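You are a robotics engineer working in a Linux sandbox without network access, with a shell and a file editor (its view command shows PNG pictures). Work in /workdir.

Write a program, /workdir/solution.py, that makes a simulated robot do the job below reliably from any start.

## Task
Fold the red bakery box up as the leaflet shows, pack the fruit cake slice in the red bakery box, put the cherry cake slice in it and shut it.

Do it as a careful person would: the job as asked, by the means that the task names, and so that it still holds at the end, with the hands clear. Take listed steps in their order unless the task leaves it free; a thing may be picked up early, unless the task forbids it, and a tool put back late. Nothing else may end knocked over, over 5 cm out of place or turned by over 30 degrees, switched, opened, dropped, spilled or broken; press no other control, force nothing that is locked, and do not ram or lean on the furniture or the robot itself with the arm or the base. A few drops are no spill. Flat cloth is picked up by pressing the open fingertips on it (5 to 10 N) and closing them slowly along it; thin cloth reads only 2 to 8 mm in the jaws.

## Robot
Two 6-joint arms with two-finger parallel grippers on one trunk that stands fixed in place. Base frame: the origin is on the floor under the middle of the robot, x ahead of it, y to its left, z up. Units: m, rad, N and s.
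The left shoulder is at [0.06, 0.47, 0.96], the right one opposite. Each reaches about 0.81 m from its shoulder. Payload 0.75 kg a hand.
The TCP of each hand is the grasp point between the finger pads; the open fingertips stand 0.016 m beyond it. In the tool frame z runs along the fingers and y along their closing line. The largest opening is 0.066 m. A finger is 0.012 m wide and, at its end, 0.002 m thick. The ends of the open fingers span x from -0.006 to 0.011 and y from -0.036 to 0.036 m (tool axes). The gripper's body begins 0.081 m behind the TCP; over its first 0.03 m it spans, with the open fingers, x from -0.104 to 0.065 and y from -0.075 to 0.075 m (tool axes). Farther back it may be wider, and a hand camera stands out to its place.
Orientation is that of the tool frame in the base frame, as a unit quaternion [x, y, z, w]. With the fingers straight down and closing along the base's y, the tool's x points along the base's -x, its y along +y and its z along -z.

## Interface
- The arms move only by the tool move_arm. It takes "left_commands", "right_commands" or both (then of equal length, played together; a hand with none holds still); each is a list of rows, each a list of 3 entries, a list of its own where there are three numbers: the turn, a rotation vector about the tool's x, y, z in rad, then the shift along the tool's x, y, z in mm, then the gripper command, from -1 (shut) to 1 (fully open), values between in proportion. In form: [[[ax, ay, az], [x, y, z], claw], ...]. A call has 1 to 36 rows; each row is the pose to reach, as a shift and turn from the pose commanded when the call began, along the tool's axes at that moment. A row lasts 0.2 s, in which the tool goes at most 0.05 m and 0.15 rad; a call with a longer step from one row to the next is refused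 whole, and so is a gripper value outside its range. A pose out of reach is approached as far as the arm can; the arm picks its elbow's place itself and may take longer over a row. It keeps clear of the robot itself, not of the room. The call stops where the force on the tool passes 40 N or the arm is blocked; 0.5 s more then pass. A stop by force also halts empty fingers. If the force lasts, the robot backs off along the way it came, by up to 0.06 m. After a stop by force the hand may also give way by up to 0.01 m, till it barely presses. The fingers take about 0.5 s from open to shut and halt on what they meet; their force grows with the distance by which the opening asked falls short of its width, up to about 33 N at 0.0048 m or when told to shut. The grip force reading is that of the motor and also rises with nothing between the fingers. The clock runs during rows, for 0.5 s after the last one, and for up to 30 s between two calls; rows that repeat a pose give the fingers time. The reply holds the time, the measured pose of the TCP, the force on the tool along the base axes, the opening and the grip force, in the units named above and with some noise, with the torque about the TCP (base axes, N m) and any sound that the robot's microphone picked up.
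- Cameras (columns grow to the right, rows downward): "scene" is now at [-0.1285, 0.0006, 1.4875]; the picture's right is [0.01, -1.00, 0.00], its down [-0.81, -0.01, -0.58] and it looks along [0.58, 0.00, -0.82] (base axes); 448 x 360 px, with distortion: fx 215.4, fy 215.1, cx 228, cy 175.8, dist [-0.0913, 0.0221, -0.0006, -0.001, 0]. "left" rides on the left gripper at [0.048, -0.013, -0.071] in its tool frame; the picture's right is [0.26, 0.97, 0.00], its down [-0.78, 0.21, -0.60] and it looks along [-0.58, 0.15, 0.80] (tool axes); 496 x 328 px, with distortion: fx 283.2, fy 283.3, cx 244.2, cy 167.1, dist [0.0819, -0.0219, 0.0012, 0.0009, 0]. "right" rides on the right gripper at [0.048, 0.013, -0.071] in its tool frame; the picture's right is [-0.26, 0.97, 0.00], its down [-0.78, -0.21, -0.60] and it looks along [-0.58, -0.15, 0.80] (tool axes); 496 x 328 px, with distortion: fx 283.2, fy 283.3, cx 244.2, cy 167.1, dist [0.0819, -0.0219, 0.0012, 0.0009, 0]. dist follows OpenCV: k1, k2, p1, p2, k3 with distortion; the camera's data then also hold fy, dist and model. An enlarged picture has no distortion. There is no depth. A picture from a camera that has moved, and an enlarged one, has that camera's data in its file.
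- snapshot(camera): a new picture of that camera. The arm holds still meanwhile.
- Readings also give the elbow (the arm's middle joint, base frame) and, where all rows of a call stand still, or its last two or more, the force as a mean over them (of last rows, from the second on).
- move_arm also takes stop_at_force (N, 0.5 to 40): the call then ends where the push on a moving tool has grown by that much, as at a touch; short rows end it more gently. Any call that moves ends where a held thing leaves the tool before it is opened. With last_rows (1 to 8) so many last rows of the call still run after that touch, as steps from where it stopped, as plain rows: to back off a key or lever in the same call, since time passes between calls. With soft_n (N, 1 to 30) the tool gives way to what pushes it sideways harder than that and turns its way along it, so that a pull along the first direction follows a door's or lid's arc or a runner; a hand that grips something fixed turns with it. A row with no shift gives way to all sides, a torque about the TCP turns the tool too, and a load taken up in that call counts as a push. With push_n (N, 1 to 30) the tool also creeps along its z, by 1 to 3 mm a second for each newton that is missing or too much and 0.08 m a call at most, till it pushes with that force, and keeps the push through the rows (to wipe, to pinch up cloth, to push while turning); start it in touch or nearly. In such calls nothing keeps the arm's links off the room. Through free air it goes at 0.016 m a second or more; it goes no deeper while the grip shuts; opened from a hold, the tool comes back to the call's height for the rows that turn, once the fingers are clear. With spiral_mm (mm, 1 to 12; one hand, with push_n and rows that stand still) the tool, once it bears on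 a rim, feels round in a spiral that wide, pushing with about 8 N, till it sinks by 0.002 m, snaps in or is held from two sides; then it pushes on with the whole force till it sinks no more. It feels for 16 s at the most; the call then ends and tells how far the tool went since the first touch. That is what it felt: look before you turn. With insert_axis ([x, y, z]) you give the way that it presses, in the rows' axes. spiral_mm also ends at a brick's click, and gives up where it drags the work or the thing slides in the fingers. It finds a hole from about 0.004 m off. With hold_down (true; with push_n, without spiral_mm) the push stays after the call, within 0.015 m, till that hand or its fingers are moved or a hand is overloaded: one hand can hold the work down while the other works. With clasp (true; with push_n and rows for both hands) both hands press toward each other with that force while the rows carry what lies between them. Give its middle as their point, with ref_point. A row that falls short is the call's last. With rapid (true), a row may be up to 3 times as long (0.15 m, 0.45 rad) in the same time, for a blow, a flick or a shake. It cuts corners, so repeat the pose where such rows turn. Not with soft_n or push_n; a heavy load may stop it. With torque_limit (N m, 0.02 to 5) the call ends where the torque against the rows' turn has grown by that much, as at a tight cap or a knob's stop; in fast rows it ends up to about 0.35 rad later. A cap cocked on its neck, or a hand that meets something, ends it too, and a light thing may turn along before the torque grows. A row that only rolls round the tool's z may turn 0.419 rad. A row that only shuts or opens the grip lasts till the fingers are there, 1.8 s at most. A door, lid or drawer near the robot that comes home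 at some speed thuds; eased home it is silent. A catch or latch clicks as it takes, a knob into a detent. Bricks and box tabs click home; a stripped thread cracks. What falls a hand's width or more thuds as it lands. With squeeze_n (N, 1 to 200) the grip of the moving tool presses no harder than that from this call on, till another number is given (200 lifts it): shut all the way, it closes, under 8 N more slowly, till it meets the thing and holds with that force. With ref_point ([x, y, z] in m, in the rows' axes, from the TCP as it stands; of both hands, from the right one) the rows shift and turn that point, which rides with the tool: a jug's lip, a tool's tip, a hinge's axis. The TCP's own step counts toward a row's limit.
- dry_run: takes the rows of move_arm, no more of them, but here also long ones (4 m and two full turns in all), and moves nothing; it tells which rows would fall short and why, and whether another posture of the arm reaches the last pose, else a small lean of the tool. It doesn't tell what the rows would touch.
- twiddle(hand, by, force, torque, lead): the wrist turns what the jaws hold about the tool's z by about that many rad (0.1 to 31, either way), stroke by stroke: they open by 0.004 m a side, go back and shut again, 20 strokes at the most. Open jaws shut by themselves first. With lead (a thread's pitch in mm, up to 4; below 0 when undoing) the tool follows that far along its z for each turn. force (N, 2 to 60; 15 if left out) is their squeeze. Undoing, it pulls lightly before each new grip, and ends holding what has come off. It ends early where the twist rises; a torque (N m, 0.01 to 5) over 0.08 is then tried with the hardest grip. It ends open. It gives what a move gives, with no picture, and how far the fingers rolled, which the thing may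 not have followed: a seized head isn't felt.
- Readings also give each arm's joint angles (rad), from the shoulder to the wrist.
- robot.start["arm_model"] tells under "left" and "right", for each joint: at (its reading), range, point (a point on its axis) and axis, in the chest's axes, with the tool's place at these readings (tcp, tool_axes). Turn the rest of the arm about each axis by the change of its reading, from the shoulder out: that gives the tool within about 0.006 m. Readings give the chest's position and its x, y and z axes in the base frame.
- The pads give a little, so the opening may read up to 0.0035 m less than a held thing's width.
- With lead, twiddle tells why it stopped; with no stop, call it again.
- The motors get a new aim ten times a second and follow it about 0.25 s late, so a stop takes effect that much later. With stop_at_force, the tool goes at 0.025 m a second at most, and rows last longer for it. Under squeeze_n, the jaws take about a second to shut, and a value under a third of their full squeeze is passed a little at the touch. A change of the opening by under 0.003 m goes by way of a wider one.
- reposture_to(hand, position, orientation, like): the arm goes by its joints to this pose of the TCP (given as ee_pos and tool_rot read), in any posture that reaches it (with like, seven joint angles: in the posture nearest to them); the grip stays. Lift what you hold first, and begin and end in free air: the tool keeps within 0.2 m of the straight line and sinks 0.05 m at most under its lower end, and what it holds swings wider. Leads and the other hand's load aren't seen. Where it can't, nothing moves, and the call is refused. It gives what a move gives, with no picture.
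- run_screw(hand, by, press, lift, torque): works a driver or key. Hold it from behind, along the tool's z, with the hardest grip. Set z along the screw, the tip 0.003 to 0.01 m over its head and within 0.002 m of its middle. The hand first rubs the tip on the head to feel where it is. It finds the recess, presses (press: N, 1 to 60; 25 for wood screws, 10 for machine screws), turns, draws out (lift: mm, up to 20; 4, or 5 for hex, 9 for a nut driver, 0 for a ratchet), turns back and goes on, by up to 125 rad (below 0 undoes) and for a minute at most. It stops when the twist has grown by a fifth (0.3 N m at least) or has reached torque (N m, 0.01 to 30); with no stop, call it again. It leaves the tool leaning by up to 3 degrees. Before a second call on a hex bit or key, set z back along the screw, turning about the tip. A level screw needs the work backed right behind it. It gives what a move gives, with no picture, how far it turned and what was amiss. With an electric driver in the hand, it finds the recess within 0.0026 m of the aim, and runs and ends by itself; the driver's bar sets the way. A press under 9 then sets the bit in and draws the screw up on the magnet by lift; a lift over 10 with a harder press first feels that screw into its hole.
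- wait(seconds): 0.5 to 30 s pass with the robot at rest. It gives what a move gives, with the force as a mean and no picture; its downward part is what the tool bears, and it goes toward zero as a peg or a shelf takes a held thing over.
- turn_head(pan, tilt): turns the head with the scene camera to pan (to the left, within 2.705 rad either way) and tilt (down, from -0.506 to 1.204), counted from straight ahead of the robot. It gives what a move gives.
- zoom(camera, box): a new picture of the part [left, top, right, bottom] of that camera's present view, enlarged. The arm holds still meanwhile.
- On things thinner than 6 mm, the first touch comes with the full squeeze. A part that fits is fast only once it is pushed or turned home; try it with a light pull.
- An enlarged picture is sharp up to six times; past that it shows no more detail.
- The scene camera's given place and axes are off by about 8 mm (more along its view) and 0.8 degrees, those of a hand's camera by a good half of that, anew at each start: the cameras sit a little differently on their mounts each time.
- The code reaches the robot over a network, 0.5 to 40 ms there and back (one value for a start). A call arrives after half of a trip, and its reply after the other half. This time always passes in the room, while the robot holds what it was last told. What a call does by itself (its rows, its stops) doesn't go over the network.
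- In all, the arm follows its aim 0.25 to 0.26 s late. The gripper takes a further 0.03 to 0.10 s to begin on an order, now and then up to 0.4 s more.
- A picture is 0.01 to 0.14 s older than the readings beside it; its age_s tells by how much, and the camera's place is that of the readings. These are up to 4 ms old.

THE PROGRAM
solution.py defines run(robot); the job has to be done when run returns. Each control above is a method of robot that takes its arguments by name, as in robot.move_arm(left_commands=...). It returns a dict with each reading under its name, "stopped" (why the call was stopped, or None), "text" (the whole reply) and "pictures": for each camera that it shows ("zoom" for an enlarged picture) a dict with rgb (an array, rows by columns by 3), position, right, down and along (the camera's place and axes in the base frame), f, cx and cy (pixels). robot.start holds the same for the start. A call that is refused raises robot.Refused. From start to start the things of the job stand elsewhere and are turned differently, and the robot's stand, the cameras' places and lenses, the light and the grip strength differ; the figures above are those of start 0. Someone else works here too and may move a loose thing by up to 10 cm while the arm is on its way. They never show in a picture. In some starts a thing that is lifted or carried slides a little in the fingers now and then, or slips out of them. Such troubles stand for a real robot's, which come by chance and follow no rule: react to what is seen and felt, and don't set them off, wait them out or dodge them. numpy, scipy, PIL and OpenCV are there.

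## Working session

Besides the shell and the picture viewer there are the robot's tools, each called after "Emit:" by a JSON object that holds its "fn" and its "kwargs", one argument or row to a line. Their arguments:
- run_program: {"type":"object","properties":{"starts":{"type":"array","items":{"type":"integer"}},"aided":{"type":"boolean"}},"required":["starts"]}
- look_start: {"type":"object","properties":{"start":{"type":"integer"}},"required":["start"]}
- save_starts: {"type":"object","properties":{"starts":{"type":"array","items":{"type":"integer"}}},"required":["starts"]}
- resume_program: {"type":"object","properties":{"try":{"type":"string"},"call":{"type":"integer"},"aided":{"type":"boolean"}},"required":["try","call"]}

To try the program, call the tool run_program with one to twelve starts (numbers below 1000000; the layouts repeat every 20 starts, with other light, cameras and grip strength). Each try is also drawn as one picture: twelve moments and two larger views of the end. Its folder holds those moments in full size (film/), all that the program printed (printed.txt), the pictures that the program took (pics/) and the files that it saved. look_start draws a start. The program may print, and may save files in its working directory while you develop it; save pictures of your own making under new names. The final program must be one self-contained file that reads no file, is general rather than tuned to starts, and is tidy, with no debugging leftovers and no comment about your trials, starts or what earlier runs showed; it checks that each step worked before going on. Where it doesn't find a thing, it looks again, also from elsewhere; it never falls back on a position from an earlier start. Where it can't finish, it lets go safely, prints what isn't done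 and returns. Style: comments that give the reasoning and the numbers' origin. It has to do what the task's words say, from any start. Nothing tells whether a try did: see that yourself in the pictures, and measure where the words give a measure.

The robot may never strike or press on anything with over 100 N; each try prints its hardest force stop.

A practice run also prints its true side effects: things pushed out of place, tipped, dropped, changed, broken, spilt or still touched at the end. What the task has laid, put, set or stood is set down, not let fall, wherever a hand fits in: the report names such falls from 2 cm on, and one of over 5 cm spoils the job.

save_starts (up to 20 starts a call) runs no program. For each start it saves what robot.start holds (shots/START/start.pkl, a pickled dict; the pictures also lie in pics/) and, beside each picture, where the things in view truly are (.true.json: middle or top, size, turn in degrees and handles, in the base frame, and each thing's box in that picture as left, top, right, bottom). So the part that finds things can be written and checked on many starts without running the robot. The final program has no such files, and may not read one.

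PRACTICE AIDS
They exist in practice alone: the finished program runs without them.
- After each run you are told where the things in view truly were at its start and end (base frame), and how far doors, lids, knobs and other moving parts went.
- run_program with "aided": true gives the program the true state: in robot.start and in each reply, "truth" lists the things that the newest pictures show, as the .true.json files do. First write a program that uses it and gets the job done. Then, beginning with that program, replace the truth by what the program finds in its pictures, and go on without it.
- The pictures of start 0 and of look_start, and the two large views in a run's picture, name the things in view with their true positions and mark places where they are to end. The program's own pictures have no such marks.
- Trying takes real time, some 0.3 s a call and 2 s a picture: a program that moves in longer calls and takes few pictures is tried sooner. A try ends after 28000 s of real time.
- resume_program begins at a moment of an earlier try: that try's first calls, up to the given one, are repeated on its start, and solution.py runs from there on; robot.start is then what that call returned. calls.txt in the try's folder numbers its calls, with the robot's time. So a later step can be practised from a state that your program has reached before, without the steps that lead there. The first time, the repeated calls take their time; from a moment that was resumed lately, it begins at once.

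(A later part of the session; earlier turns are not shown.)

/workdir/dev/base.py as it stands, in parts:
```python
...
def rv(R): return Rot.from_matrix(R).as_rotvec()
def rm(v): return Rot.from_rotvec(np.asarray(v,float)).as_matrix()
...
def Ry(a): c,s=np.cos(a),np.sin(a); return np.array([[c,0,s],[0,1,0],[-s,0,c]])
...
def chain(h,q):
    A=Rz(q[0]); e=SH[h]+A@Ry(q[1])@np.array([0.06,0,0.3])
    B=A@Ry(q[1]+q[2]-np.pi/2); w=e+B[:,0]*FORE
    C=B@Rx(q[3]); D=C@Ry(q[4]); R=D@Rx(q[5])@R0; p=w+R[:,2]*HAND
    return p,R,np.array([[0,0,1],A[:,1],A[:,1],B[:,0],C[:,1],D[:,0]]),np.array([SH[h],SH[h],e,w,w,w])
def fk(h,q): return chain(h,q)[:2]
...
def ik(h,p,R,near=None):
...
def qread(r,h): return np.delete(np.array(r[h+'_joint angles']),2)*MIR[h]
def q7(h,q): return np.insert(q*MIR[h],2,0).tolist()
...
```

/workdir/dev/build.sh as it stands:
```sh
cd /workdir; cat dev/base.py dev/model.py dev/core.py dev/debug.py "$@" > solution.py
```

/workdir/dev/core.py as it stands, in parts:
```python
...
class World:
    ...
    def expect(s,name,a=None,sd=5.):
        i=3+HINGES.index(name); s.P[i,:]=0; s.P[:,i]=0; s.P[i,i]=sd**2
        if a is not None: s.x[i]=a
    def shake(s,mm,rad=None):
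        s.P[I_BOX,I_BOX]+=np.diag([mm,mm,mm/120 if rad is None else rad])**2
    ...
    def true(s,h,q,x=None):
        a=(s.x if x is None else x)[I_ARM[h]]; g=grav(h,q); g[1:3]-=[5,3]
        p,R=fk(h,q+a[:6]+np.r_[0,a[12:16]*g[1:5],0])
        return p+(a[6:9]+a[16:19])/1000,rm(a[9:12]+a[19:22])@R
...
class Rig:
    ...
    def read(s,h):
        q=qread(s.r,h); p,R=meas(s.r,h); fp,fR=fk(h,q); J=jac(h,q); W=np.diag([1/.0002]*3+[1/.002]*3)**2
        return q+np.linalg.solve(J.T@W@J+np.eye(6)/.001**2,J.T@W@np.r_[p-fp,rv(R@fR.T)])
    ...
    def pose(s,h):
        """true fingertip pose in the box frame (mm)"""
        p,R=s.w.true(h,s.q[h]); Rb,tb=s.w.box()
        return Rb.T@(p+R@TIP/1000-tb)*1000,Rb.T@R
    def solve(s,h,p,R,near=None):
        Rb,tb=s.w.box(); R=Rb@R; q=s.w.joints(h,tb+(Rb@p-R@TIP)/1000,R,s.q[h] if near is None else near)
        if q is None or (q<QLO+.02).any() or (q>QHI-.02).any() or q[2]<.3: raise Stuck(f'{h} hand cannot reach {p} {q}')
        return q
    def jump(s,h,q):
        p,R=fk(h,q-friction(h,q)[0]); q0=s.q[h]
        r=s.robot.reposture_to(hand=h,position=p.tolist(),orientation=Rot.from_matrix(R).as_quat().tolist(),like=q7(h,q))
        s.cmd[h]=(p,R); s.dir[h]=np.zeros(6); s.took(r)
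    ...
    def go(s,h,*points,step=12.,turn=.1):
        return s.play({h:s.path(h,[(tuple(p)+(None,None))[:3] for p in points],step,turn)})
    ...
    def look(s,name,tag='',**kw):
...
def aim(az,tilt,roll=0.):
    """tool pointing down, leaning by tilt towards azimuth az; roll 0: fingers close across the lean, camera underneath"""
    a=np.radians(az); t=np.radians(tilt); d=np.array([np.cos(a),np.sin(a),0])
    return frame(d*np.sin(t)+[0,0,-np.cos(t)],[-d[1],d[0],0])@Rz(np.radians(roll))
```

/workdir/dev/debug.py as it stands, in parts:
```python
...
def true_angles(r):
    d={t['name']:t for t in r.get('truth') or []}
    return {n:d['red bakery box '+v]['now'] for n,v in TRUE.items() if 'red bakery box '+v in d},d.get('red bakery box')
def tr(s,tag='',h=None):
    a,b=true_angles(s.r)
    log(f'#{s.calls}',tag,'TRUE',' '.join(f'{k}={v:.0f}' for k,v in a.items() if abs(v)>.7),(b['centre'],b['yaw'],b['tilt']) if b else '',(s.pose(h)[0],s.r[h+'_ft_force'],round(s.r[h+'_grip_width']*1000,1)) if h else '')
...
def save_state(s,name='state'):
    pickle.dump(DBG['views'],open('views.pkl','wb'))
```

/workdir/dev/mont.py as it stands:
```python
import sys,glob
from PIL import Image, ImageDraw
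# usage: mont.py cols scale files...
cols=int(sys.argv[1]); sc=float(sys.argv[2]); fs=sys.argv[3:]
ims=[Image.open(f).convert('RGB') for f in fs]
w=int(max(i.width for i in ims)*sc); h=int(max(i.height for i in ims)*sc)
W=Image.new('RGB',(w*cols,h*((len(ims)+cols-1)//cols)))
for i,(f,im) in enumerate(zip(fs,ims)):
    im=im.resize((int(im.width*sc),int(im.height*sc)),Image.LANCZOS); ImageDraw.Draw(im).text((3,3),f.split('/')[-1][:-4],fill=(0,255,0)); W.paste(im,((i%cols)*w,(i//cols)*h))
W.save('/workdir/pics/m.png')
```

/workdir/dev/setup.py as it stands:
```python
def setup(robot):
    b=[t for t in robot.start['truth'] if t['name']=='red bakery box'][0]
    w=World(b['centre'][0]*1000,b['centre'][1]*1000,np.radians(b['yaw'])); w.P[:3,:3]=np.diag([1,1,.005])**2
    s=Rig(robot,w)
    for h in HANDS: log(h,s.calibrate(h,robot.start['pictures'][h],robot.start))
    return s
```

View /workdir/pics/m.png

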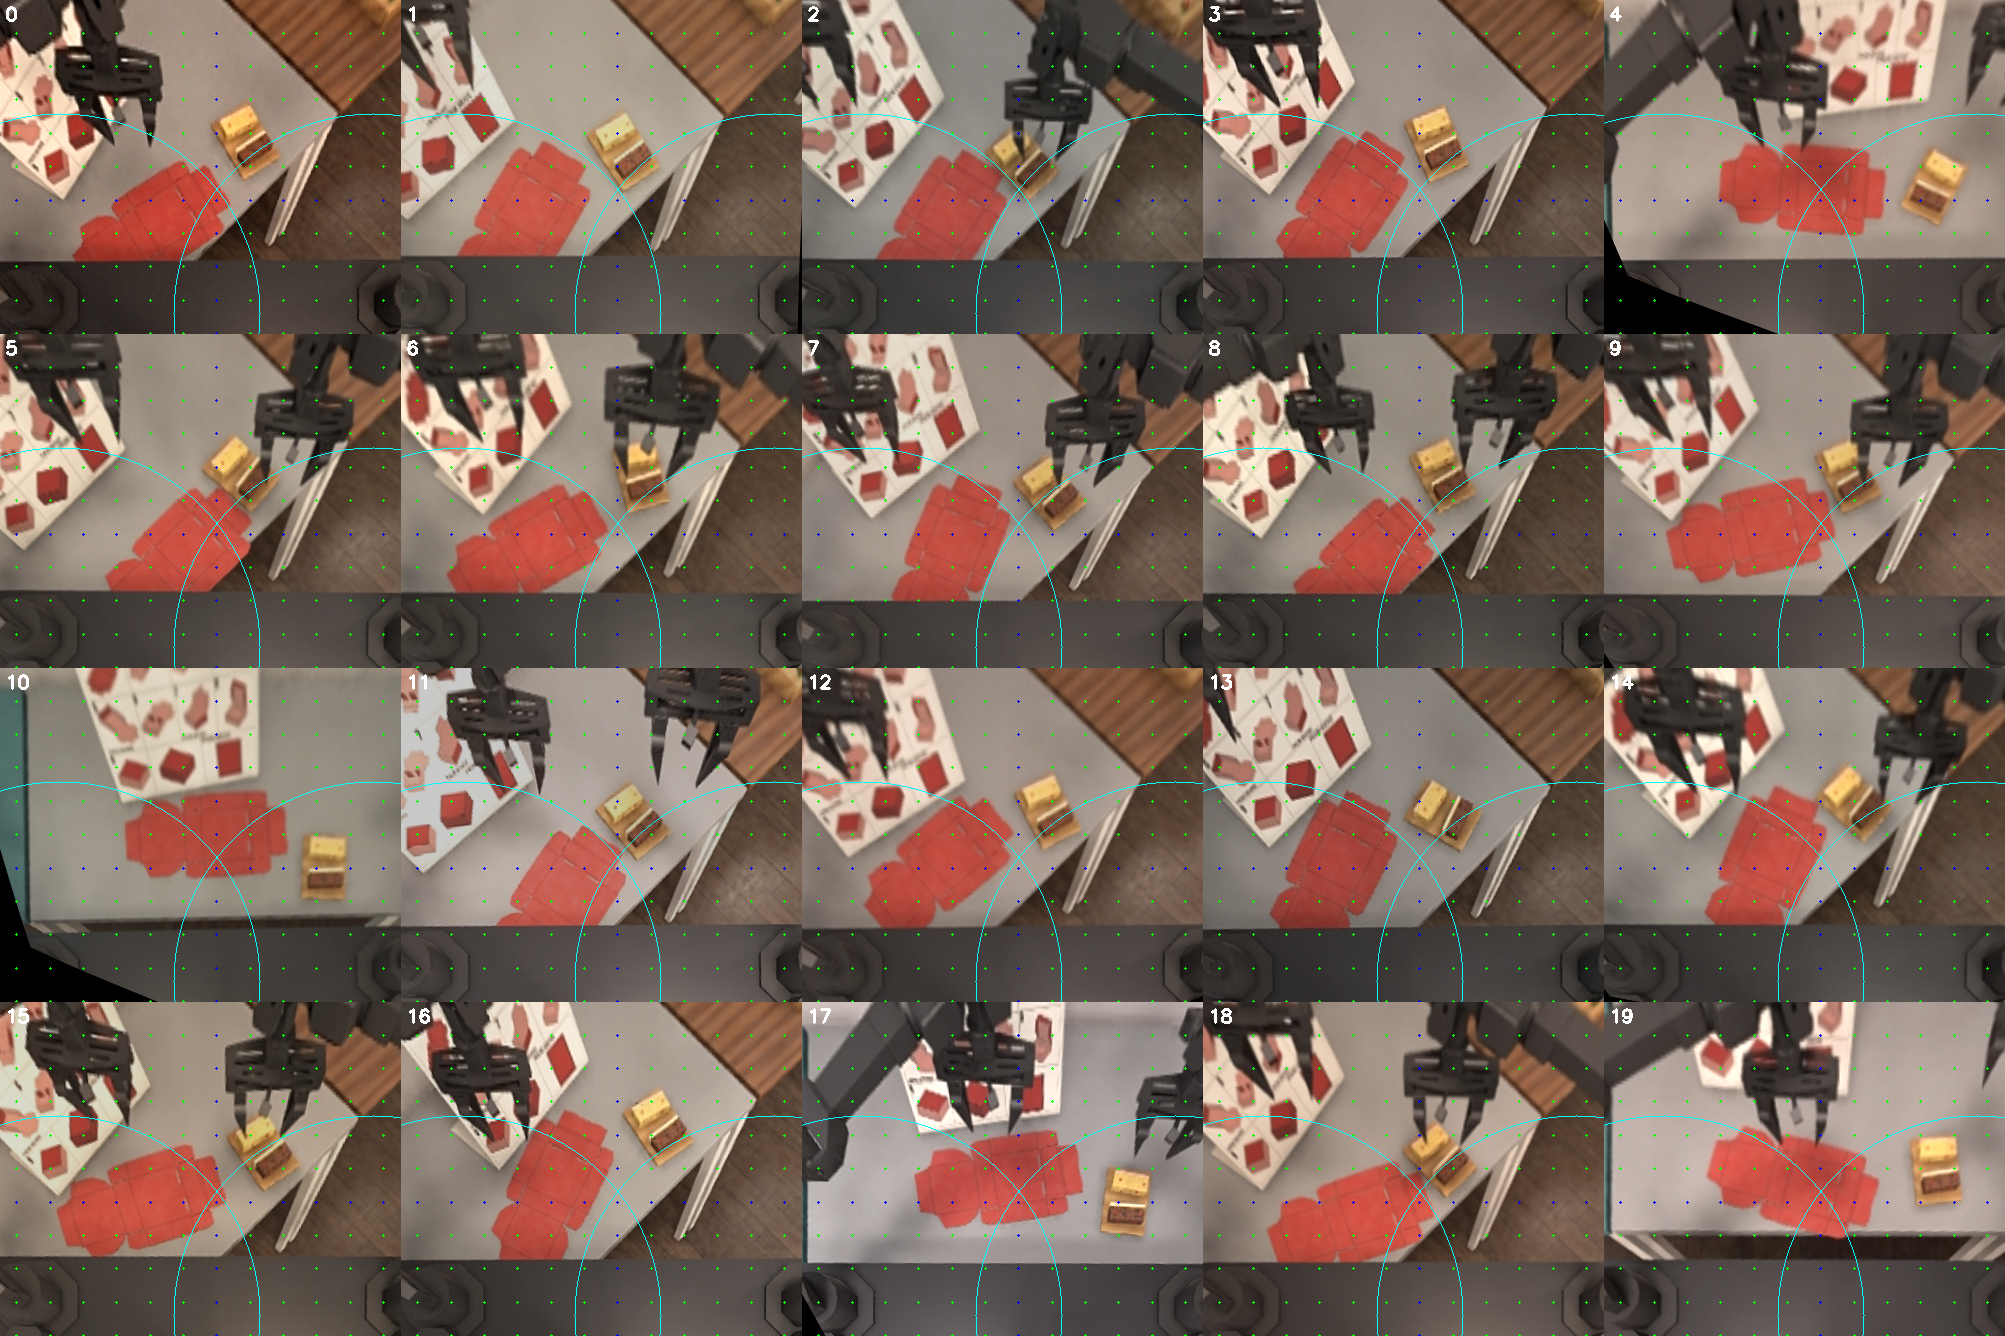

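```bash
cd /workdir; cat > dev/e2.py <<'E'
def run(robot):
    s=setup(robot); rng=np.random.default_rng(0); D=[]
    def rel(h,p,R):
        p0,Ra=s.cmd[h]; return [rv(Ra.T@R).tolist(),(Ra.T@(p-p0)*1000).tolist(),1]
    def put(h,p,R):
        robot.reposture_to(hand=h,position=list(p),orientation=Rot.from_matrix(R).as_quat().tolist(),like=q7(h,ik(h,np.array(p),R))); s.cmd[h]=(np.array(p),R)
    put('right',[.4,-.5,.95],aim(0,0)); put('left',[.42,.15,.95],aim(-40,10))
    while len(D)<90:
        R=aim(rng.uniform(-110,40),rng.uniform(0,60),rng.uniform(-180,180)); p=np.array([.45,rng.uniform(0,.25),rng.uniform(.755,.82)])
        qs=[ik('left',p-[t,0,0],R) for t in (0,.1,.2,.3)]
        if any(q is None or q[2]<.3 or abs(q[5])>2.6 or q[4]<.2 or q[4]>2.1 or abs(q[3])>1.9 for q in qs): continue
        r=robot.dry_run(left_commands=[rel('left',p,R),rel('left',p-[.3,0,0],R)]); D.append(('trunk',p,R,r['text']))
    for k in range(8):
        while True:
            R2=aim(rng.uniform(20,100),rng.uniform(10,55),rng.uniform(-130,130)); p2=np.array([.42,-.02,.85]); q=ik('right',p2,R2)
            if q is not None and q[2]>.3 and abs(q[5])<2.6 and q[4]>.2: break
        put('left',[.4,.33,.9],aim(-20,10)); put('right',p2,R2); r=robot.wait(seconds=.5); q2=qread(r,'right'); n=0
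        while n<14:
            R=aim(rng.uniform(-110,20),rng.uniform(0,55),rng.uniform(-180,180)); e=p2+np.r_[rng.uniform(-.07,.07),-.03,rng.uniform(-.01,.06)]; p=e+[0,.3,0]
            qs=[ik('left',e+[0,t,0],R) for t in (0,.1,.2,.3)]
            if any(q is None or q[2]<.3 or abs(q[5])>2.6 or q[4]<.2 or q[4]>2.1 or abs(q[3])>1.9 for q in qs): continue
            r=robot.dry_run(left_commands=[rel('left',p,R),rel('left',e,R)]); D.append(('arm',p,R,r['text'],p2,R2,q2)); n+=1
    pickle.dump(D,open('D.pkl','wb'))
E
sh dev/build.sh dev/setup.py dev/e2.py
```

```text
(no output)
```

Emit:
{"fn": "run_program", "kwargs": {
  "starts": [10],
  "aided": true
}}

```text
start 10: the program ran to its end; ended at 34 s after 228 calls; force stops 0; side effects: none; picture: runs/009_start10/film.png
truly, at the start (base frame, m): red bakery box middle [0.508, -0.03, 0.741], turned 3.0 degrees; fruit cake slice middle [0.354, -0.32, 0.76], turned -90.0 degrees; red bakery box inside top [0.508, -0.028, 0.743], turned 3.0 degrees; cherry cake slice middle [0.444, -0.325, 0.76], turned -97.0 degrees; serving board middle [0.399, -0.323, 0.745], turned -93.0 degrees; carousel vane middle [0.452, 0.889, 0.762], turned -87.0 degrees; red bakery box inner wall middle [0.515, -0.187, 0.741], turned to 0.0 degrees (shut 90.0, open 0.0); vane rest middle [0.45, 0.94, 0.75], turned -90.0 degrees; red bakery box wall top middle [0.513, -0.158, 0.741], turned to -0.0 degrees (shut 90.0, open 0.0); red bakery box left front ear middle [0.41, -0.134, 0.741], turned to -0.0 degrees (shut 90.0, open 0.0); red bakery box lid flap middle [0.495, 0.254, 0.741], turned to 0.0 degrees (shut 90.0, open 0.0); red bakery box front wall middle [0.512, -0.129, 0.741], turned to -0.0 degrees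 (shut 90.0, open 0.0)
truly, at the end (base frame, m): red bakery box middle [0.508, -0.03, 0.741], turned 3.0 degrees; fruit cake slice middle [0.354, -0.32, 0.76], turned -90.0 degrees; red bakery box inside top [0.508, -0.028, 0.743], turned 3.0 degrees; cherry cake slice middle [0.444, -0.325, 0.76], turned -97.0 degrees; red bakery box left side middle [0.406, -0.034, 0.741], turned to -0.0 degrees (shut 90.0, open 0.0); red bakery box left back ear middle [0.401, 0.065, 0.741], turned to 0.0 degrees (shut 90.0, open 0.0); red bakery box left front ear middle [0.41, -0.134, 0.741], turned to -0.0 degrees (shut 90.0, open 0.0); red bakery box back wall middle [0.503, 0.07, 0.741], turned to -0.0 degrees (shut 90.0, open 0.0); red bakery box front wall middle [0.512, -0.129, 0.741], turned to -0.0 degrees (shut 90.0, open 0.0); red bakery box lid flap middle [0.495, 0.254, 0.741], turned to 0.0 degrees (shut 90.0, open 0.0); red bakery box inner wall middle [0.515, -0.187, 0.741], turned to 0.0 degrees (shut 90.0, open 0.0); red bakery box left lid wing middle [0.408, 0.164, 0.741], turned to 0.0 degrees (shut 90.0, open 0.0); red bakery box right side middle [0.61, -0.025, 0.741], turned to -0.0 degrees (shut 90.0, open 0.0); red bakery box lid middle [0.499, 0.165, 0.741], turned to 0.0 degrees (shut 90.0, open 0.0); red bakery box right back ear middle [0.605, 0.074, 0.741], turned to 0.0 degrees (shut 90.0, open 0.0); red bakery box right lid wing middle [0.59, 0.172, 0.741], turned to 0.0 degrees (shut 90.0, open 0.0)
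truly, parts that move: red bakery box inner wall turns from 90 (shut) to 0 (open) degrees: 0 at the start, 0 to 0 on the way, 0 at the end; red bakery box wall top turns from 90 (shut) to 0 (open) degrees: -0 at the start, -0 to -0 on the way, -0 at the end; red bakery box left front ear turns from 90 (shut) to 0 (open) degrees: -0 at the start, -0 to -0 on the way, -0 at the end; red bakery box lid flap turns from 90 (shut) to 0 (open) degrees: 0 at the start, 0 to 0 on the way, 0 at the end; red bakery box front wall turns from 90 (shut) to 0 (open) degrees: -0 at the start, -0 to -0 on the way, -0 at the end; red bakery box left lid wing turns from 90 (shut) to 0 (open) degrees: 0 at the start, 0 to 0 on the way, 0 at the end; red bakery box lid turns from 90 (shut) to 0 (open) degrees: 0 at the start, 0 to 0 on the way, 0 at the end; red bakery box left back ear turns from 90 (shut) to 0 (open) degrees: 0 at the start, 0 to 0 on the way, 0 at the end
```

```bash
cd /workdir; cat > dev/shape.py <<'E'
def _slab(x0,x1,y0,y1,z0,z1,r):
    """spheres (x, y, z, radius) that fill a block, mm"""
    ax=lambda a,b:np.linspace(a+r,b-r,int(np.ceil((b-a-2*r)/(1.3*r)))+1) if b-a>2*r else [(a+b)/2]
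    return [(x,y,z,r) for x in ax(x0,x1) for y in ax(y0,y1) for z in ax(z0,z1)]
BODY=np.array(_slab(-33,28,-68,68,-98,-64,12)+_slab(-33,30,-36,36,-135,-95,18)+_slab(-104,-55,-23,23,-132,-82,15)+[(-45,0,-112,12),(54,0,-78,19)]+[(0,0,z,28) for z in (-150,-175,-200)],float)
def arm_spheres(h,q):
    p,R,ax,pt=chain(h,q); e,w=pt[2]*1000,pt[3]*1000
    return np.vstack([np.c_[BODY[:,:3]@R.T+p*1000,BODY[:,3]],[[*(w+(e-w)*t),30] for t in np.linspace(.1,1,8)]])
def finger_spheres(w):
    S=[]
    for s in (1,-1):
        for u in (1.5,6,12,20,30,42,55,68):
            t=min(1.9+.32*u,20); r=t/2; xa,xb=8.3+.2*u,-1.7-.35*u
            for x in np.linspace(xb+r,xa-r,3): S.append((x,s*(w/2+.1*u+r),16-u,r))
    return np.array(S)
E
cat > /tmp/t.py <<'E'
exec(open('/workdir/dev/base.py').read()); exec(open('/workdir/dev/shape.py').read())
import re
np.set_printoptions(precision=1)
D=pickle.load(open('runs/009_start10/D.pkl','rb')); print(D[1][3]); print(D[100][3])
A=[];B=[]
def allsph(h,q):
    p,R=fk(h,q); f=finger_spheres(66); return np.vstack([arm_spheres(h,q),np.c_[f[:,:3]@R.T+p*1000,f[:,3]]])
nb=len(BODY)
def part(i,): return 'fing' if i>=nb+8 else 'fore' if i>=nb else str(BODY[i,:3].round().astype(int))
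for d in D:
    m=re.findall(r'row (\d): ([^;]*); short by ([\d.]+) m and ([\d.]+)',d[3])
    if len(m)!=1 or m[0][0]!='2' or 'meet' not in m[0][1]: continue
    sh=float(m[0][2])
    if d[0]=='trunk':
        q=ik('left',d[1]-[.3-sh,0,0],d[2]); S=allsph('left',q); dx=S[:,0]-180; dz=S[:,2]-833
        dist=np.where((dx<0)&(dz<0),np.maximum(dx,dz),np.hypot(np.maximum(dx,0),np.maximum(dz,0)))-S[:,3]; i=dist.argmin(); A.append((round(dist[i]),part(i),round(dx[i]),round(dz[i])))
    else:
        q=ik('left',d[1]-[0,.3-sh,0],d[2]); S=allsph('left',q); T=allsph('right',d[6]); M=np.linalg.norm(S[:,None,:3]-T[None,:,:3],axis=2)-S[:,None,3]-T[None,:,3]; i,j=np.unravel_index(M.argmin(),M.shape); B.append((round(M.min()),part(i),part(j)))
print(sorted(A)[::2]); print(sorted(B)[::3])
E
python3 /tmp/t.py
```

```text
left hand would fall short: row 2 (row 2: the arm would meet the robot's body; short by 0.064 m and 0.0 rad; no clear posture reaches the last pose from here)
every row is in reach
[(-13, '[ 54   0 -78]', 6, -26), (-11, '[ 54   0 -78]', 8, -26), (-10, '[ 54   0 -78]', 9, 1), (-9, '[-89  -8 -97]', -38, 6), (-8, '[-21 -56 -86]', 4, 2), (-6, '[-21 -56 -76]', -1, 6), (-3, '[ 54   0 -78]', 16, -11), (-2, '[ 16  56 -76]', 9, 6), (-2, 'fing', 6, 1), (-1, '[ -89   -8 -117]', 14, -28), (-1, '[-21 -56 -76]', 0, 11), (0, '[ 16 -56 -76]', 11, 4), (0, 'fing', 6, -3), (0, 'fing', 10, 3), (1, '[ 16 -56 -76]', 13, 2), (1, 'fing', 7, 9), (1, 'fing', 9, -3), (1, 'fing', 9, 0), (1, 'fing', 11, -2), (1, 'fing', 11, -1), (2, '[ -89   -8 -117]', 16, 3), (2, 'fing', 5, 11), (2, 'fing', 10, 6), (2, 'fing', 11, 3), (2, 'fing', 12, -1), (2, 'fing', 12, 3), (3, '[ 16 -56 -76]', 14, 6), (3, 'fing', 10, 9), (4, '[ -89   -8 -117]', 19, -2), (4, '[ 16 -56 -86]', 16, -13), (4, 'fing', 13, 2), (4, 'fing',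 14, -1), (5, '[ -89   -8 -117]', 17, 10), (5, 'fing', 15, 1), (6, '[ 54   0 -78]', -21, 25), (6, 'fing', 14, 8), (7, '[ 16 -56 -86]', 19, -18), (7, '[-21 -56 -76]', 19, 2), (8, '[ -89   -8 -117]', 22, 7), (8, '[-21 -56 -86]', 20, -14), (10, '[ -89   -8 -117]', 19, 16)]
[(-28, '[ 16  56 -86]', '[  12   18 -113]'), (-25, '[ -70   -8 -107]', '[ -89   -8 -117]'), (-24, '[ 16 -28 -76]', '[ -70    8 -117]'), (-22, '[  4  28 -76]', '[ -70   -8 -107]'), (-22, '[-21   0 -76]', '[-21  56 -86]'), (-22, '[-21 -42 -86]', '[ -70    8 -107]'), (-21, '[ 16  56 -86]', '[ -70    8 -107]'), (-21, '[-70  -8 -97]', '[ 54   0 -78]'), (-20, 'fing', '[  12   18 -117]'), (-19, '[-21 -14 -76]', '[ 16  56 -76]'), (-18, 'fing', '[ 16  28 -86]'), (-15, '[ 16   0 -76]', '[ -89    8 -117]'), (-14, 'fing', '[  4  28 -76]'), (-13, 'fing', '[ -15   18 -113]'), (-12, 'fing', '[ 16 -56 -86]'), (-11, 'fing', '[-21  14 -86]'), (-8, '[  4  56 -86]', '[-70  -8 -97]'), (-4, 'fing', '[-89   8 -97]'), (0, 'fing', 'fing'), (12, 'fing', 'fing')]
```

```bash
cd /workdir; sed -i 's#dev/model.py dev/core.py#dev/model.py dev/shape.py dev/core.py#' dev/build.sh; cat >> dev/setup.py <<'E'
def fin(p,R,side,w=66.):
    """tool tip-centre for a given place of one fingertip"""
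    return np.asarray(p,float)-R[:,1]*side*w/2
def gap(s):
    def al(h):
        p,R=s.w.true(h,s.q[h]); f=finger_spheres(33+33*s.claw[h]); b=BODY; S=np.vstack([f,b]); return np.c_[S[:,:3]@R.T+p*1000,S[:,3]]
    S,T=al('left'),al('right'); return round((np.linalg.norm(S[:,None,:3]-T[None,:,:3],axis=2)-S[:,None,3]-T[None,:,3]).min())
def first_looks(s):
    s.jump('left',s.solve('left',np.array([-90,130,130.]),aim(-50,0)))
    s.look('left',reaches=(35,25,15,8,5,3,3))
    s.jump('right',s.solve('right',np.array([-20,-120,110.]),aim(55,10)))
    s.look('right',reaches=(35,25,15,8,5,3,3))
    s.look('scene',reaches=(20,12,8,5,3,3))
E
cat > dev/e1.py <<'E'
def run(robot):
    s=setup(robot)
    try:
        first_looks(s)
        R=aim(100,35)
        s.go('right',([40,-30,40],R),step=25); s.look('right')
        s.go('right',([40,-30,12],R,-1)); tr(s,'','right')
        s.go('right',([40,-30,3],R,-1),step=3); tr(s,'hold','right')
        L=aim(0,20,90); sd=-np.sign(L[0,1])
        def to(x,z,**k): s.go('left',(fin([x,10,z],L,sd),L),**k); tr(s,f'{x:.0f},{z:.0f} gap {gap(s)} tip {s.pose("left")[0]+s.pose("left")[1][:,1]*sd*33}','left')
        to(-150,100,step=25); to(-134,25,step=25); s.look('left')
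        to(-134,6); to(-134,1,step=3); s.look('left')
        for p in ([-129,1],[-126,1],[-125,4],[-124,8],[-118,12],[-105,15]): to(*p,step=2)
        s.w.expect('sideL',40,15); s.w.shake(4); s.look('left')
        to(-90,20);to(-80,25); to(-110,25);  s.look('scene')
    finally: save_state(s)
E
sh dev/build.sh dev/setup.py dev/e1.py
```

```text
(no output)
```

Emit:
{"fn": "run_program", "kwargs": {
  "starts": [4],
  "aided": true
}}

```text
start 4: the program ran to its end; ended at 25 s after 26 calls; force stops 0; side effects: sb box is still touched; picture: runs/010_start4/film.png
truly, at the start (base frame, m): red bakery box middle [0.422, -0.005, 0.741], turned -5.0 degrees; fruit cake slice middle [0.386, -0.314, 0.76], turned -114.0 degrees; red bakery box inside top [0.422, -0.003, 0.743], turned -5.0 degrees; cherry cake slice middle [0.466, -0.356, 0.76], turned -121.0 degrees; serving board middle [0.426, -0.335, 0.745], turned -117.0 degrees; red bakery box left back ear middle [0.329, 0.103, 0.741], turned to 0.0 degrees (shut 90.0, open 0.0); red bakery box left side middle [0.32, 0.004, 0.741], turned to -0.0 degrees (shut 90.0, open 0.0); red bakery box inner wall middle [0.408, -0.161, 0.741], turned to 0.0 degrees (shut 90.0, open 0.0); red bakery box back wall middle [0.431, 0.094, 0.741], turned to -0.0 degrees (shut 90.0, open 0.0); red bakery box wall top middle [0.411, -0.133, 0.741], turned to -0.0 degrees (shut 90.0, open 0.0); red bakery box left lid wing middle [0.349, 0.2, 0.741], turned to 0.0 degrees (shut 90.0, open 0.0); red bakery box left front ear middle [0.312, -0.096, 0.741], turned to -0.0 degrees (shut 90.0, open 0.0); red bakery box front wall middle [0.413, -0.104, 0.741], turned to -0.0 degrees (shut 90.0, open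 0.0); red bakery box lid middle [0.439, 0.189, 0.741], turned to 0.0 degrees (shut 90.0, open 0.0); red bakery box right front ear middle [0.515, -0.114, 0.741], turned to -0.0 degrees (shut 90.0, open 0.0); red bakery box right back ear middle [0.533, 0.085, 0.741], turned to 0.0 degrees (shut 90.0, open 0.0)
truly, at the end (base frame, m): red bakery box middle [0.424, -0.003, 0.741], turned -5.0 degrees; fruit cake slice middle [0.386, -0.314, 0.76], turned -114.0 degrees; red bakery box inside top [0.425, -0.002, 0.743], turned -5.0 degrees; cherry cake slice middle [0.466, -0.356, 0.76], turned -121.0 degrees; red bakery box left side middle [0.323, 0.006, 0.741], turned to 0.0 degrees (shut 90.0, open 0.0); red bakery box right side middle [0.526, -0.013, 0.741], turned to 0.0 degrees (shut 90.0, open 0.0); red bakery box front wall middle [0.416, -0.103, 0.741], turned to 0.0 degrees (shut 90.0, open 0.0); red bakery box right front ear middle [0.517, -0.112, 0.741], turned to 0.0 degrees (shut 90.0, open 0.0); red bakery box wall top middle [0.413, -0.132, 0.742], turned to -0.0 degrees (shut 90.0, open 0.0); red bakery box left back ear middle [0.332, 0.105, 0.741], turned to 0.0 degrees (shut 90.0, open 0.0); red bakery box left front ear middle [0.314, -0.094, 0.742], turned to 0.0 degrees (shut 90.0, open 0.0); red bakery box inner wall middle [0.41, -0.16, 0.742], turned to -0.0 degrees (shut 90.0, open 0.0); red bakery box back wall middle [0.433, 0.096, 0.741], turned to 0.0 degrees (shut 90.0, open 0.0); red bakery box right back ear middle [0.535, 0.086, 0.741], turned to 0.0 degrees (shut 90.0, open 0.0); red bakery box left lid wing middle [0.351, 0.201, 0.742], turned to -0.0 degrees (shut 90.0, open 0.0); red bakery box lid middle [0.442, 0.19, 0.742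], turned to -0.0 degrees (shut 90.0, open 0.0)
truly, parts that move: red bakery box left back ear turns from 90 (shut) to 0 (open) degrees: 0 at the start, 0 to 0 on the way, 0 at the end; red bakery box left side turns from 90 (shut) to 0 (open) degrees: -0 at the start, -0 to -0 on the way, 0 at the end; red bakery box inner wall turns from 90 (shut) to 0 (open) degrees: 0 at the start, 0 to 0 on the way, -0 at the end; red bakery box back wall turns from 90 (shut) to 0 (open) degrees: -0 at the start, -0 to -0 on the way, 0 at the end; red bakery box wall top turns from 90 (shut) to 0 (open) degrees: -0 at the start, -0 to -0 on the way, -0 at the end; red bakery box left lid wing turns from 90 (shut) to 0 (open) degrees: 0 at the start, 0 to 0 on the way, -0 at the end; red bakery box left front ear turns from 90 (shut) to 0 (open) degrees: -0 at the start, -0 to -0 on the way, 0 at the end; red bakery box front wall turns from 90 (shut) to 0 (open) degrees: -0 at the start, -0 to -0 on the way, 0 at the end
```

```bash
cd /workdir; d=$(ls -d runs/* | tail -1); cat $d/log.txt; python3 dev/mont.py 2 0.6 $(ls $d/v*.jpg | tail -4)
```

```text
left 1.0
right 0.9666666666666667
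#2 v1 left  (235, 251, 1.9) box [421.9  -5. ] -5.0  ([0.422, -0.005, 0.741], -5.0, 0)
#4 v2 right  (202, 203, 1.0) box [422.   -4.9] -5.0  ([0.422, -0.005, 0.741], -5.0, 0)
#5 v3 scene  (366, 367, 0.9) box [422.  -5.] -4.9  ([0.422, -0.005, 0.741], -5.0, 0)
#7 v4 right  (164, 165, 0.7) box [422.   -4.9] -4.9  ([0.422, -0.005, 0.741], -5.0, 0)
#8  TRUE  ([0.422, -0.005, 0.741], -5.0, 0) (array([ 39.9, -30.3,  11.8]), [-14.5, -9.9, 5.5], 0.0)
#9 hold TRUE  ([0.422, -0.005, 0.741], -5.0, 0) (array([ 41.2, -29.6,   7.1]), [-13.4, -10.0, 9.8], 0.0)
#10 -150,100 gap 103 tip [-150.8   12.2  100.6] TRUE  ([0.423, -0.004, 0.741], -5.0, 0) (array([-119.8,   12.4,  111.9]), [-5.9, 15.3, 1.3], 65.7)
#11 -134,25 gap 75 tip [-133.9   11.9   25.5] TRUE  ([0.423, -0.004, 0.741], -5.0, 0) (array([-102.8,   11.8,   36.7]), [-6.2, 15.0, 4.7], 65.7)
#12 v5 left  (136, 136, 0.8) box [422.   -4.9] -4.9  ([0.423, -0.004, 0.741], -5.0, 0)
#13 -134,6 gap 73 tip [-133.2    9.8    8.2] TRUE  ([0.423, -0.004, 0.741], -5.0, 0) (array([-102.3,    9.9,   19.7]), [3.4, -4.8, 4.4], 65.7)
#14 -134,1 gap 72 tip [-134.1    9.9    2.1] TRUE  ([0.423, -0.004, 0.741], -5.0, 0) (array([-103.1,    9.9,   13.4]), [-6.4, 15.1, 6.1], 65.7)
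#15 v6 left  (118, 118, 1.6) box [422.   -4.9] -4.9  ([0.423, -0.004, 0.741], -5.0, 0)
#16 -129,1 gap 68 tip [-129.9    8.3    1.5] TRUE  ([0.423, -0.004, 0.741], -5.0, 0) (array([-98.9,   8.2,  12.7]), [-8.3, 17.3, 5.8], 65.7)
#17 -126,1 gap 66 tip [-128.4    7.1    1.7] TRUE  ([0.424, -0.004, 0.741], -5.0, 0) (array([-97.4,   7. ,  12.9]), [-6.6, 11.4, 3.1], 65.7)
#18 -125,4 gap 66 tip [-127.6    9.8    2.7] TRUE  ([0.424, -0.004, 0.741], -5.0, 0) (array([-96.5,   9.5,  13.8]), [0.1, -5.7, -9.4], 65.7)
#19 -124,8 gap 66 tip [-124.4   10.1    8.9] TRUE  ([0.424, -0.004, 0.741], -5.0, 0) (array([-93.4,  10. ,  20.2]), [7.6, -17.4, -7.1], 65.7)
#20 -118,12 gap 62 tip [-118.6    9.1   14. ] TRUE  ([0.424, -0.004, 0.741], -5.0, 0) (array([-87.6,   9.2,  25.2]), [-7.3, 14.1, 0.9], 65.7)
#21 -105,15 gap 54 tip [-105.5   10.5   14.5] TRUE  ([0.424, -0.003, 0.741], -5.0, 0) (array([-74.4,  10.4,  25.6]), [-8.3, 18.3, 3.7], 65.7)
#22 v7 left  (105, 120, 0.7) box [423.   -4.1] -5.2 sideL=34/0 ([0.424, -0.003, 0.741], -5.0, 0)
#23 -90,20 gap 44 tip [-89.8  10.   19.1] TRUE  ([0.424, -0.003, 0.741], -5.0, 0) (array([-58.8,  10.1,  30.2]), [-8.9, 17.1, 3.2], 65.7)
#24 -80,25 gap 34 tip [-80.2   9.8  23.8] TRUE  ([0.424, -0.003, 0.741], -5.0, 0) (array([-49.1,   9.8,  35.1]), [-9.3, 17.9, 3.3], 65.7)
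#25 -110,25 gap 59 tip [-108.5   10.4   25.5] TRUE  ([0.424, -0.003, 0.741], -5.0, 0) (array([-77.5,  10.5,  36.8]), [9.0, -18.8, -6.3], 65.7)
#26 v8 scene  (249, 275, 1.7) box [424.   -3.1] -5.1 sideL=33/0 ([0.424, -0.003, 0.741], -5.0, 0)
```

View /workdir/pics/m.png

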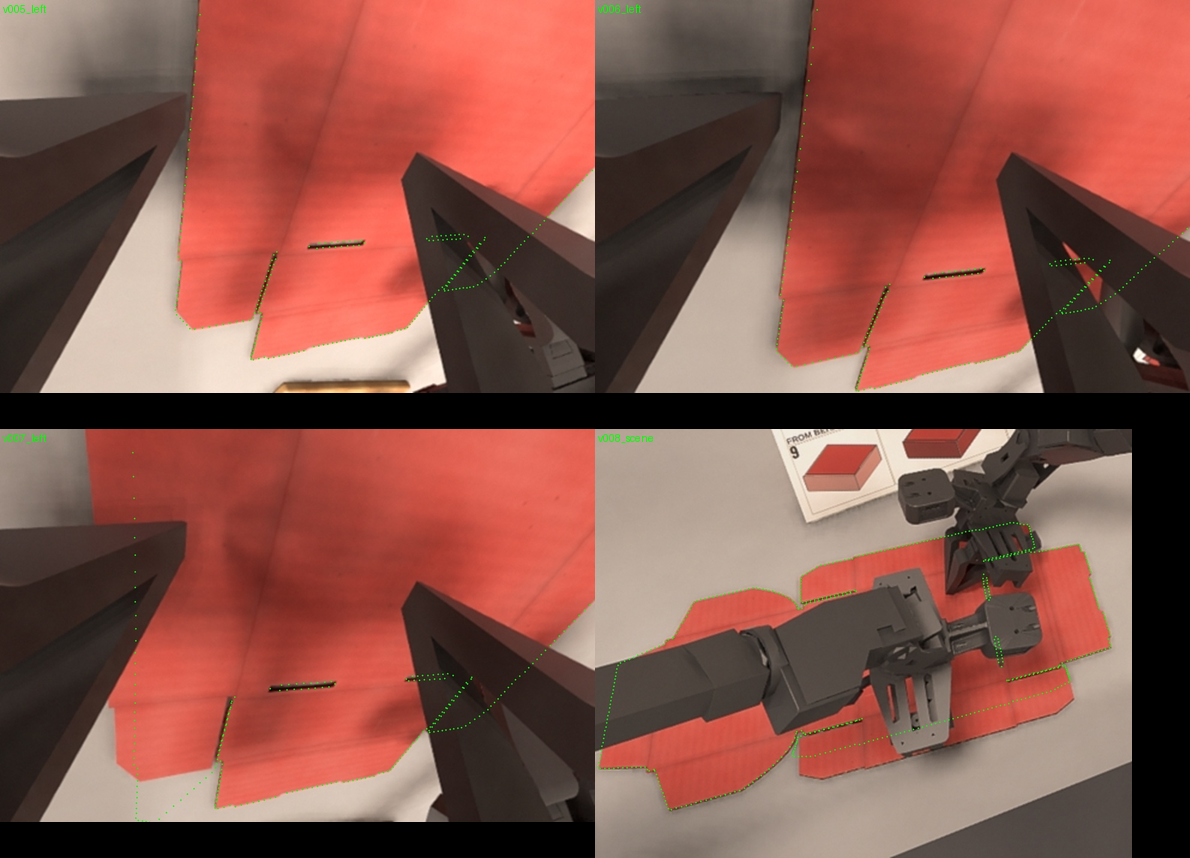

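```bash
cd /workdir; cat > dev/e1.py <<'E'
def run(robot):
    s=setup(robot)
    try:
        first_looks(s)
        R=aim(100,35)
        s.go('right',([40,-10,40],R),step=25); s.look('right')
        s.go('right',([40,-10,12],R,-1)); tr(s,'','right')
        s.go('right',([40,-10,1],R,-1),step=3); tr(s,'hold','right')
        for tilt,az,push in ((35,0,4),(45,-15,6),(20,0,6)):
            L=aim(0,tilt,90)@Ry(0); sd=-np.sign(L[0,1]); L=rm(L[:,1]*np.radians(az)*sd)@L if az else L
            def to(x,z,**k): s.go('left',(fin([x,0,z],L,sd),L),**k); tr(s,f'{x:.0f},{z:.0f} gap {gap(s)} tip {s.pose("left")[0]+s.pose("left")[1][:,1]*sd*33}','left')
            to(-134,60,step=25); to(-134,8,step=12); s.w.shake(3); s.look('left')
            to(-134,0,step=3); s.w.shake(1); s.look('left')
            for p in ([-128,0],[-128+push,0],[-128+push,3],[-127+push,6],[-115,10]): to(*p,step=1.5)
            s.look('left',commit=False)
            if true_angles(s.r)[0].get('sideL',0)>4: break
    finally: save_state(s)
E
sh dev/build.sh dev/setup.py dev/e1.py
```

```text
(no output)
```

Emit:
{"fn": "run_program", "kwargs": {
  "starts": [17],
  "aided": true
}}

```text
start 17: the program crashed; ended at 3 s after 5 calls; force stops 0; side effects: none; picture: runs/011_start17/film.png
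truly, at the start (base frame, m): red bakery box middle [0.473, -0.006, 0.741], turned 9.0 degrees; fruit cake slice middle [0.355, -0.317, 0.76], turned -94.0 degrees; red bakery box inside top [0.473, -0.005, 0.743], turned 9.0 degrees; cherry cake slice middle [0.444, -0.328, 0.76], turned -101.0 degrees; serving board middle [0.4, -0.323, 0.745], turned -97.0 degrees; red bakery box left back ear middle [0.357, 0.076, 0.741], turned to 0.0 degrees (shut 90.0, open 0.0); red bakery box left front ear middle [0.388, -0.121, 0.741], turned to -0.0 degrees (shut 90.0, open 0.0); red bakery box left side middle [0.372, -0.022, 0.741], turned to -0.0 degrees (shut 90.0, open 0.0); red bakery box back wall middle [0.458, 0.092, 0.741], turned to -0.0 degrees (shut 90.0, open 0.0); red bakery box inner wall middle [0.498, -0.162, 0.741], turned to 0.0 degrees (shut 90.0, open 0.0); red bakery box left lid wing middle [0.353, 0.175, 0.741], turned to 0.0 degrees (shut 90.0, open 0.0); red bakery box wall top middle [0.493, -0.134, 0.741], turned to -0.0 degrees (shut 90.0, open 0.0); red bakery box lid middle [0.444, 0.186, 0.741], turned to 0.0 degrees (shut 90.0, open 0.0); red bakery box front wall middle [0.489, -0.105, 0.741], turned to -0.0 degrees (shut 90.0, open 0.0); red bakery box right back ear middle [0.559, 0.107, 0.741], turned to 0.0 degrees (shut 90.0, open 0.0); red bakery box right side middle [0.574, 0.009, 0.741], turned to -0.0 degrees (shut 90.0, open 0.0)
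truly, at the end (base frame, m): red bakery box middle [0.473, -0.006, 0.741], turned 9.0 degrees; fruit cake slice middle [0.355, -0.317, 0.76], turned -94.0 degrees; red bakery box inside top [0.473, -0.005, 0.743], turned 9.0 degrees; cherry cake slice middle [0.444, -0.328, 0.76], turned -101.0 degrees; red bakery box wall top middle [0.493, -0.134, 0.741], turned to -0.0 degrees (shut 90.0, open 0.0); red bakery box front wall middle [0.489, -0.105, 0.741], turned to -0.0 degrees (shut 90.0, open 0.0); red bakery box left back ear middle [0.357, 0.076, 0.741], turned to 0.0 degrees (shut 90.0, open 0.0); red bakery box inner wall middle [0.498, -0.162, 0.741], turned to 0.0 degrees (shut 90.0, open 0.0); red bakery box left lid wing middle [0.353, 0.175, 0.741], turned to 0.0 degrees (shut 90.0, open 0.0); red bakery box left front ear middle [0.388, -0.121, 0.741], turned to -0.0 degrees (shut 90.0, open 0.0); red bakery box back wall middle [0.458, 0.092, 0.741], turned to -0.0 degrees (shut 90.0, open 0.0); red bakery box lid middle [0.444, 0.186, 0.741], turned to 0.0 degrees (shut 90.0, open 0.0); red bakery box right front ear middle [0.59, -0.089, 0.741], turned to -0.0 degrees (shut 90.0, open 0.0); red bakery box left side middle [0.372, -0.022, 0.741], turned to -0.0 degrees (shut 90.0, open 0.0); red bakery box right side middle [0.574, 0.009, 0.741], turned to -0.0 degrees (shut 90.0, open 0.0); red bakery box lid flap middle [0.43, 0.274, 0.741], turned to 0.0 degrees (shut 90.0, open 0.0)
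truly, parts that move: red bakery box left back ear turns from 90 (shut) to 0 (open) degrees: 0 at the start, 0 to 0 on the way, 0 at the end; red bakery box left front ear turns from 90 (shut) to 0 (open) degrees: -0 at the start, -0 to -0 on the way, -0 at the end; red bakery box left side turns from 90 (shut) to 0 (open) degrees: -0 at the start, -0 to -0 on the way, -0 at the end; red bakery box back wall turns from 90 (shut) to 0 (open) degrees: -0 at the start, -0 to -0 on the way, -0 at the end; red bakery box inner wall turns from 90 (shut) to 0 (open) degrees: 0 at the start, 0 to 0 on the way, 0 at the end; red bakery box left lid wing turns from 90 (shut) to 0 (open) degrees: 0 at the start, 0 to 0 on the way, 0 at the end; red bakery box wall top turns from 90 (shut) to 0 (open) degrees: -0 at the start, -0 to -0 on the way, -0 at the end; red bakery box lid turns from 90 (shut) to 0 (open) degrees: 0 at the start, 0 to 0 on the way, 0 at the end
Traceback (most recent call last):
  File "solution.py", line 407, in run
    s.go('right',([40,-10,40],R),step=25); s.look('right')
    ~~~~^^^^^^^^^^^^^^^^^^^^^^^^^^^^^^^^^
  File "solution.py", line 346, in go
    return s.play({h:s.path(h,[(tuple(p)+(None,None))[:3] for p in points],step,turn)})
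                     ~~~~~~^^^^^^^^^^^^^^^^^^^^^^^^^^^^^^^^^^^^^^^^^^^^^^^^^^^^^^^^^^
  File "solution.py", line 342, in path
    q=s.solve(h,p0+(p-p0)*t,rm(w*t)@Ra,q); out.append((q,g0+(g-g0)*t))
  File "solution.py", line 304, in solve
    if q is None or (q<QLO+.02).any() or (q>QHI-.02).any() or q[2]<.3: raise Stuck(f'{h} hand cannot reach {p} {q}')
                                                                       ^^^^^^^^^^^^^^^^^^^^^^^^^^^^^^^^^^^^^^^^^^^^^
<run_path>.Stuck: right hand cannot reach [ 40. -10.  40.] None
```

```bash
cd /workdir; d=$(ls -d runs/* | tail -1); tail -n +7 $d/log.txt; python3 dev/mont.py 2 0.6 $(ls $d/v*.jpg | tail -2)
```

```text
(no output)
```

```bash
cd /workdir; sed -i 's/R=aim(100,35)/R=aim(65,50)/; s/\[40,-10,12\]/[40,-10,14]/; s/\[40,-10,1\]/[40,-10,3]/' dev/e1.py; sh dev/build.sh dev/setup.py dev/e1.py
```

```text
(no output)
```

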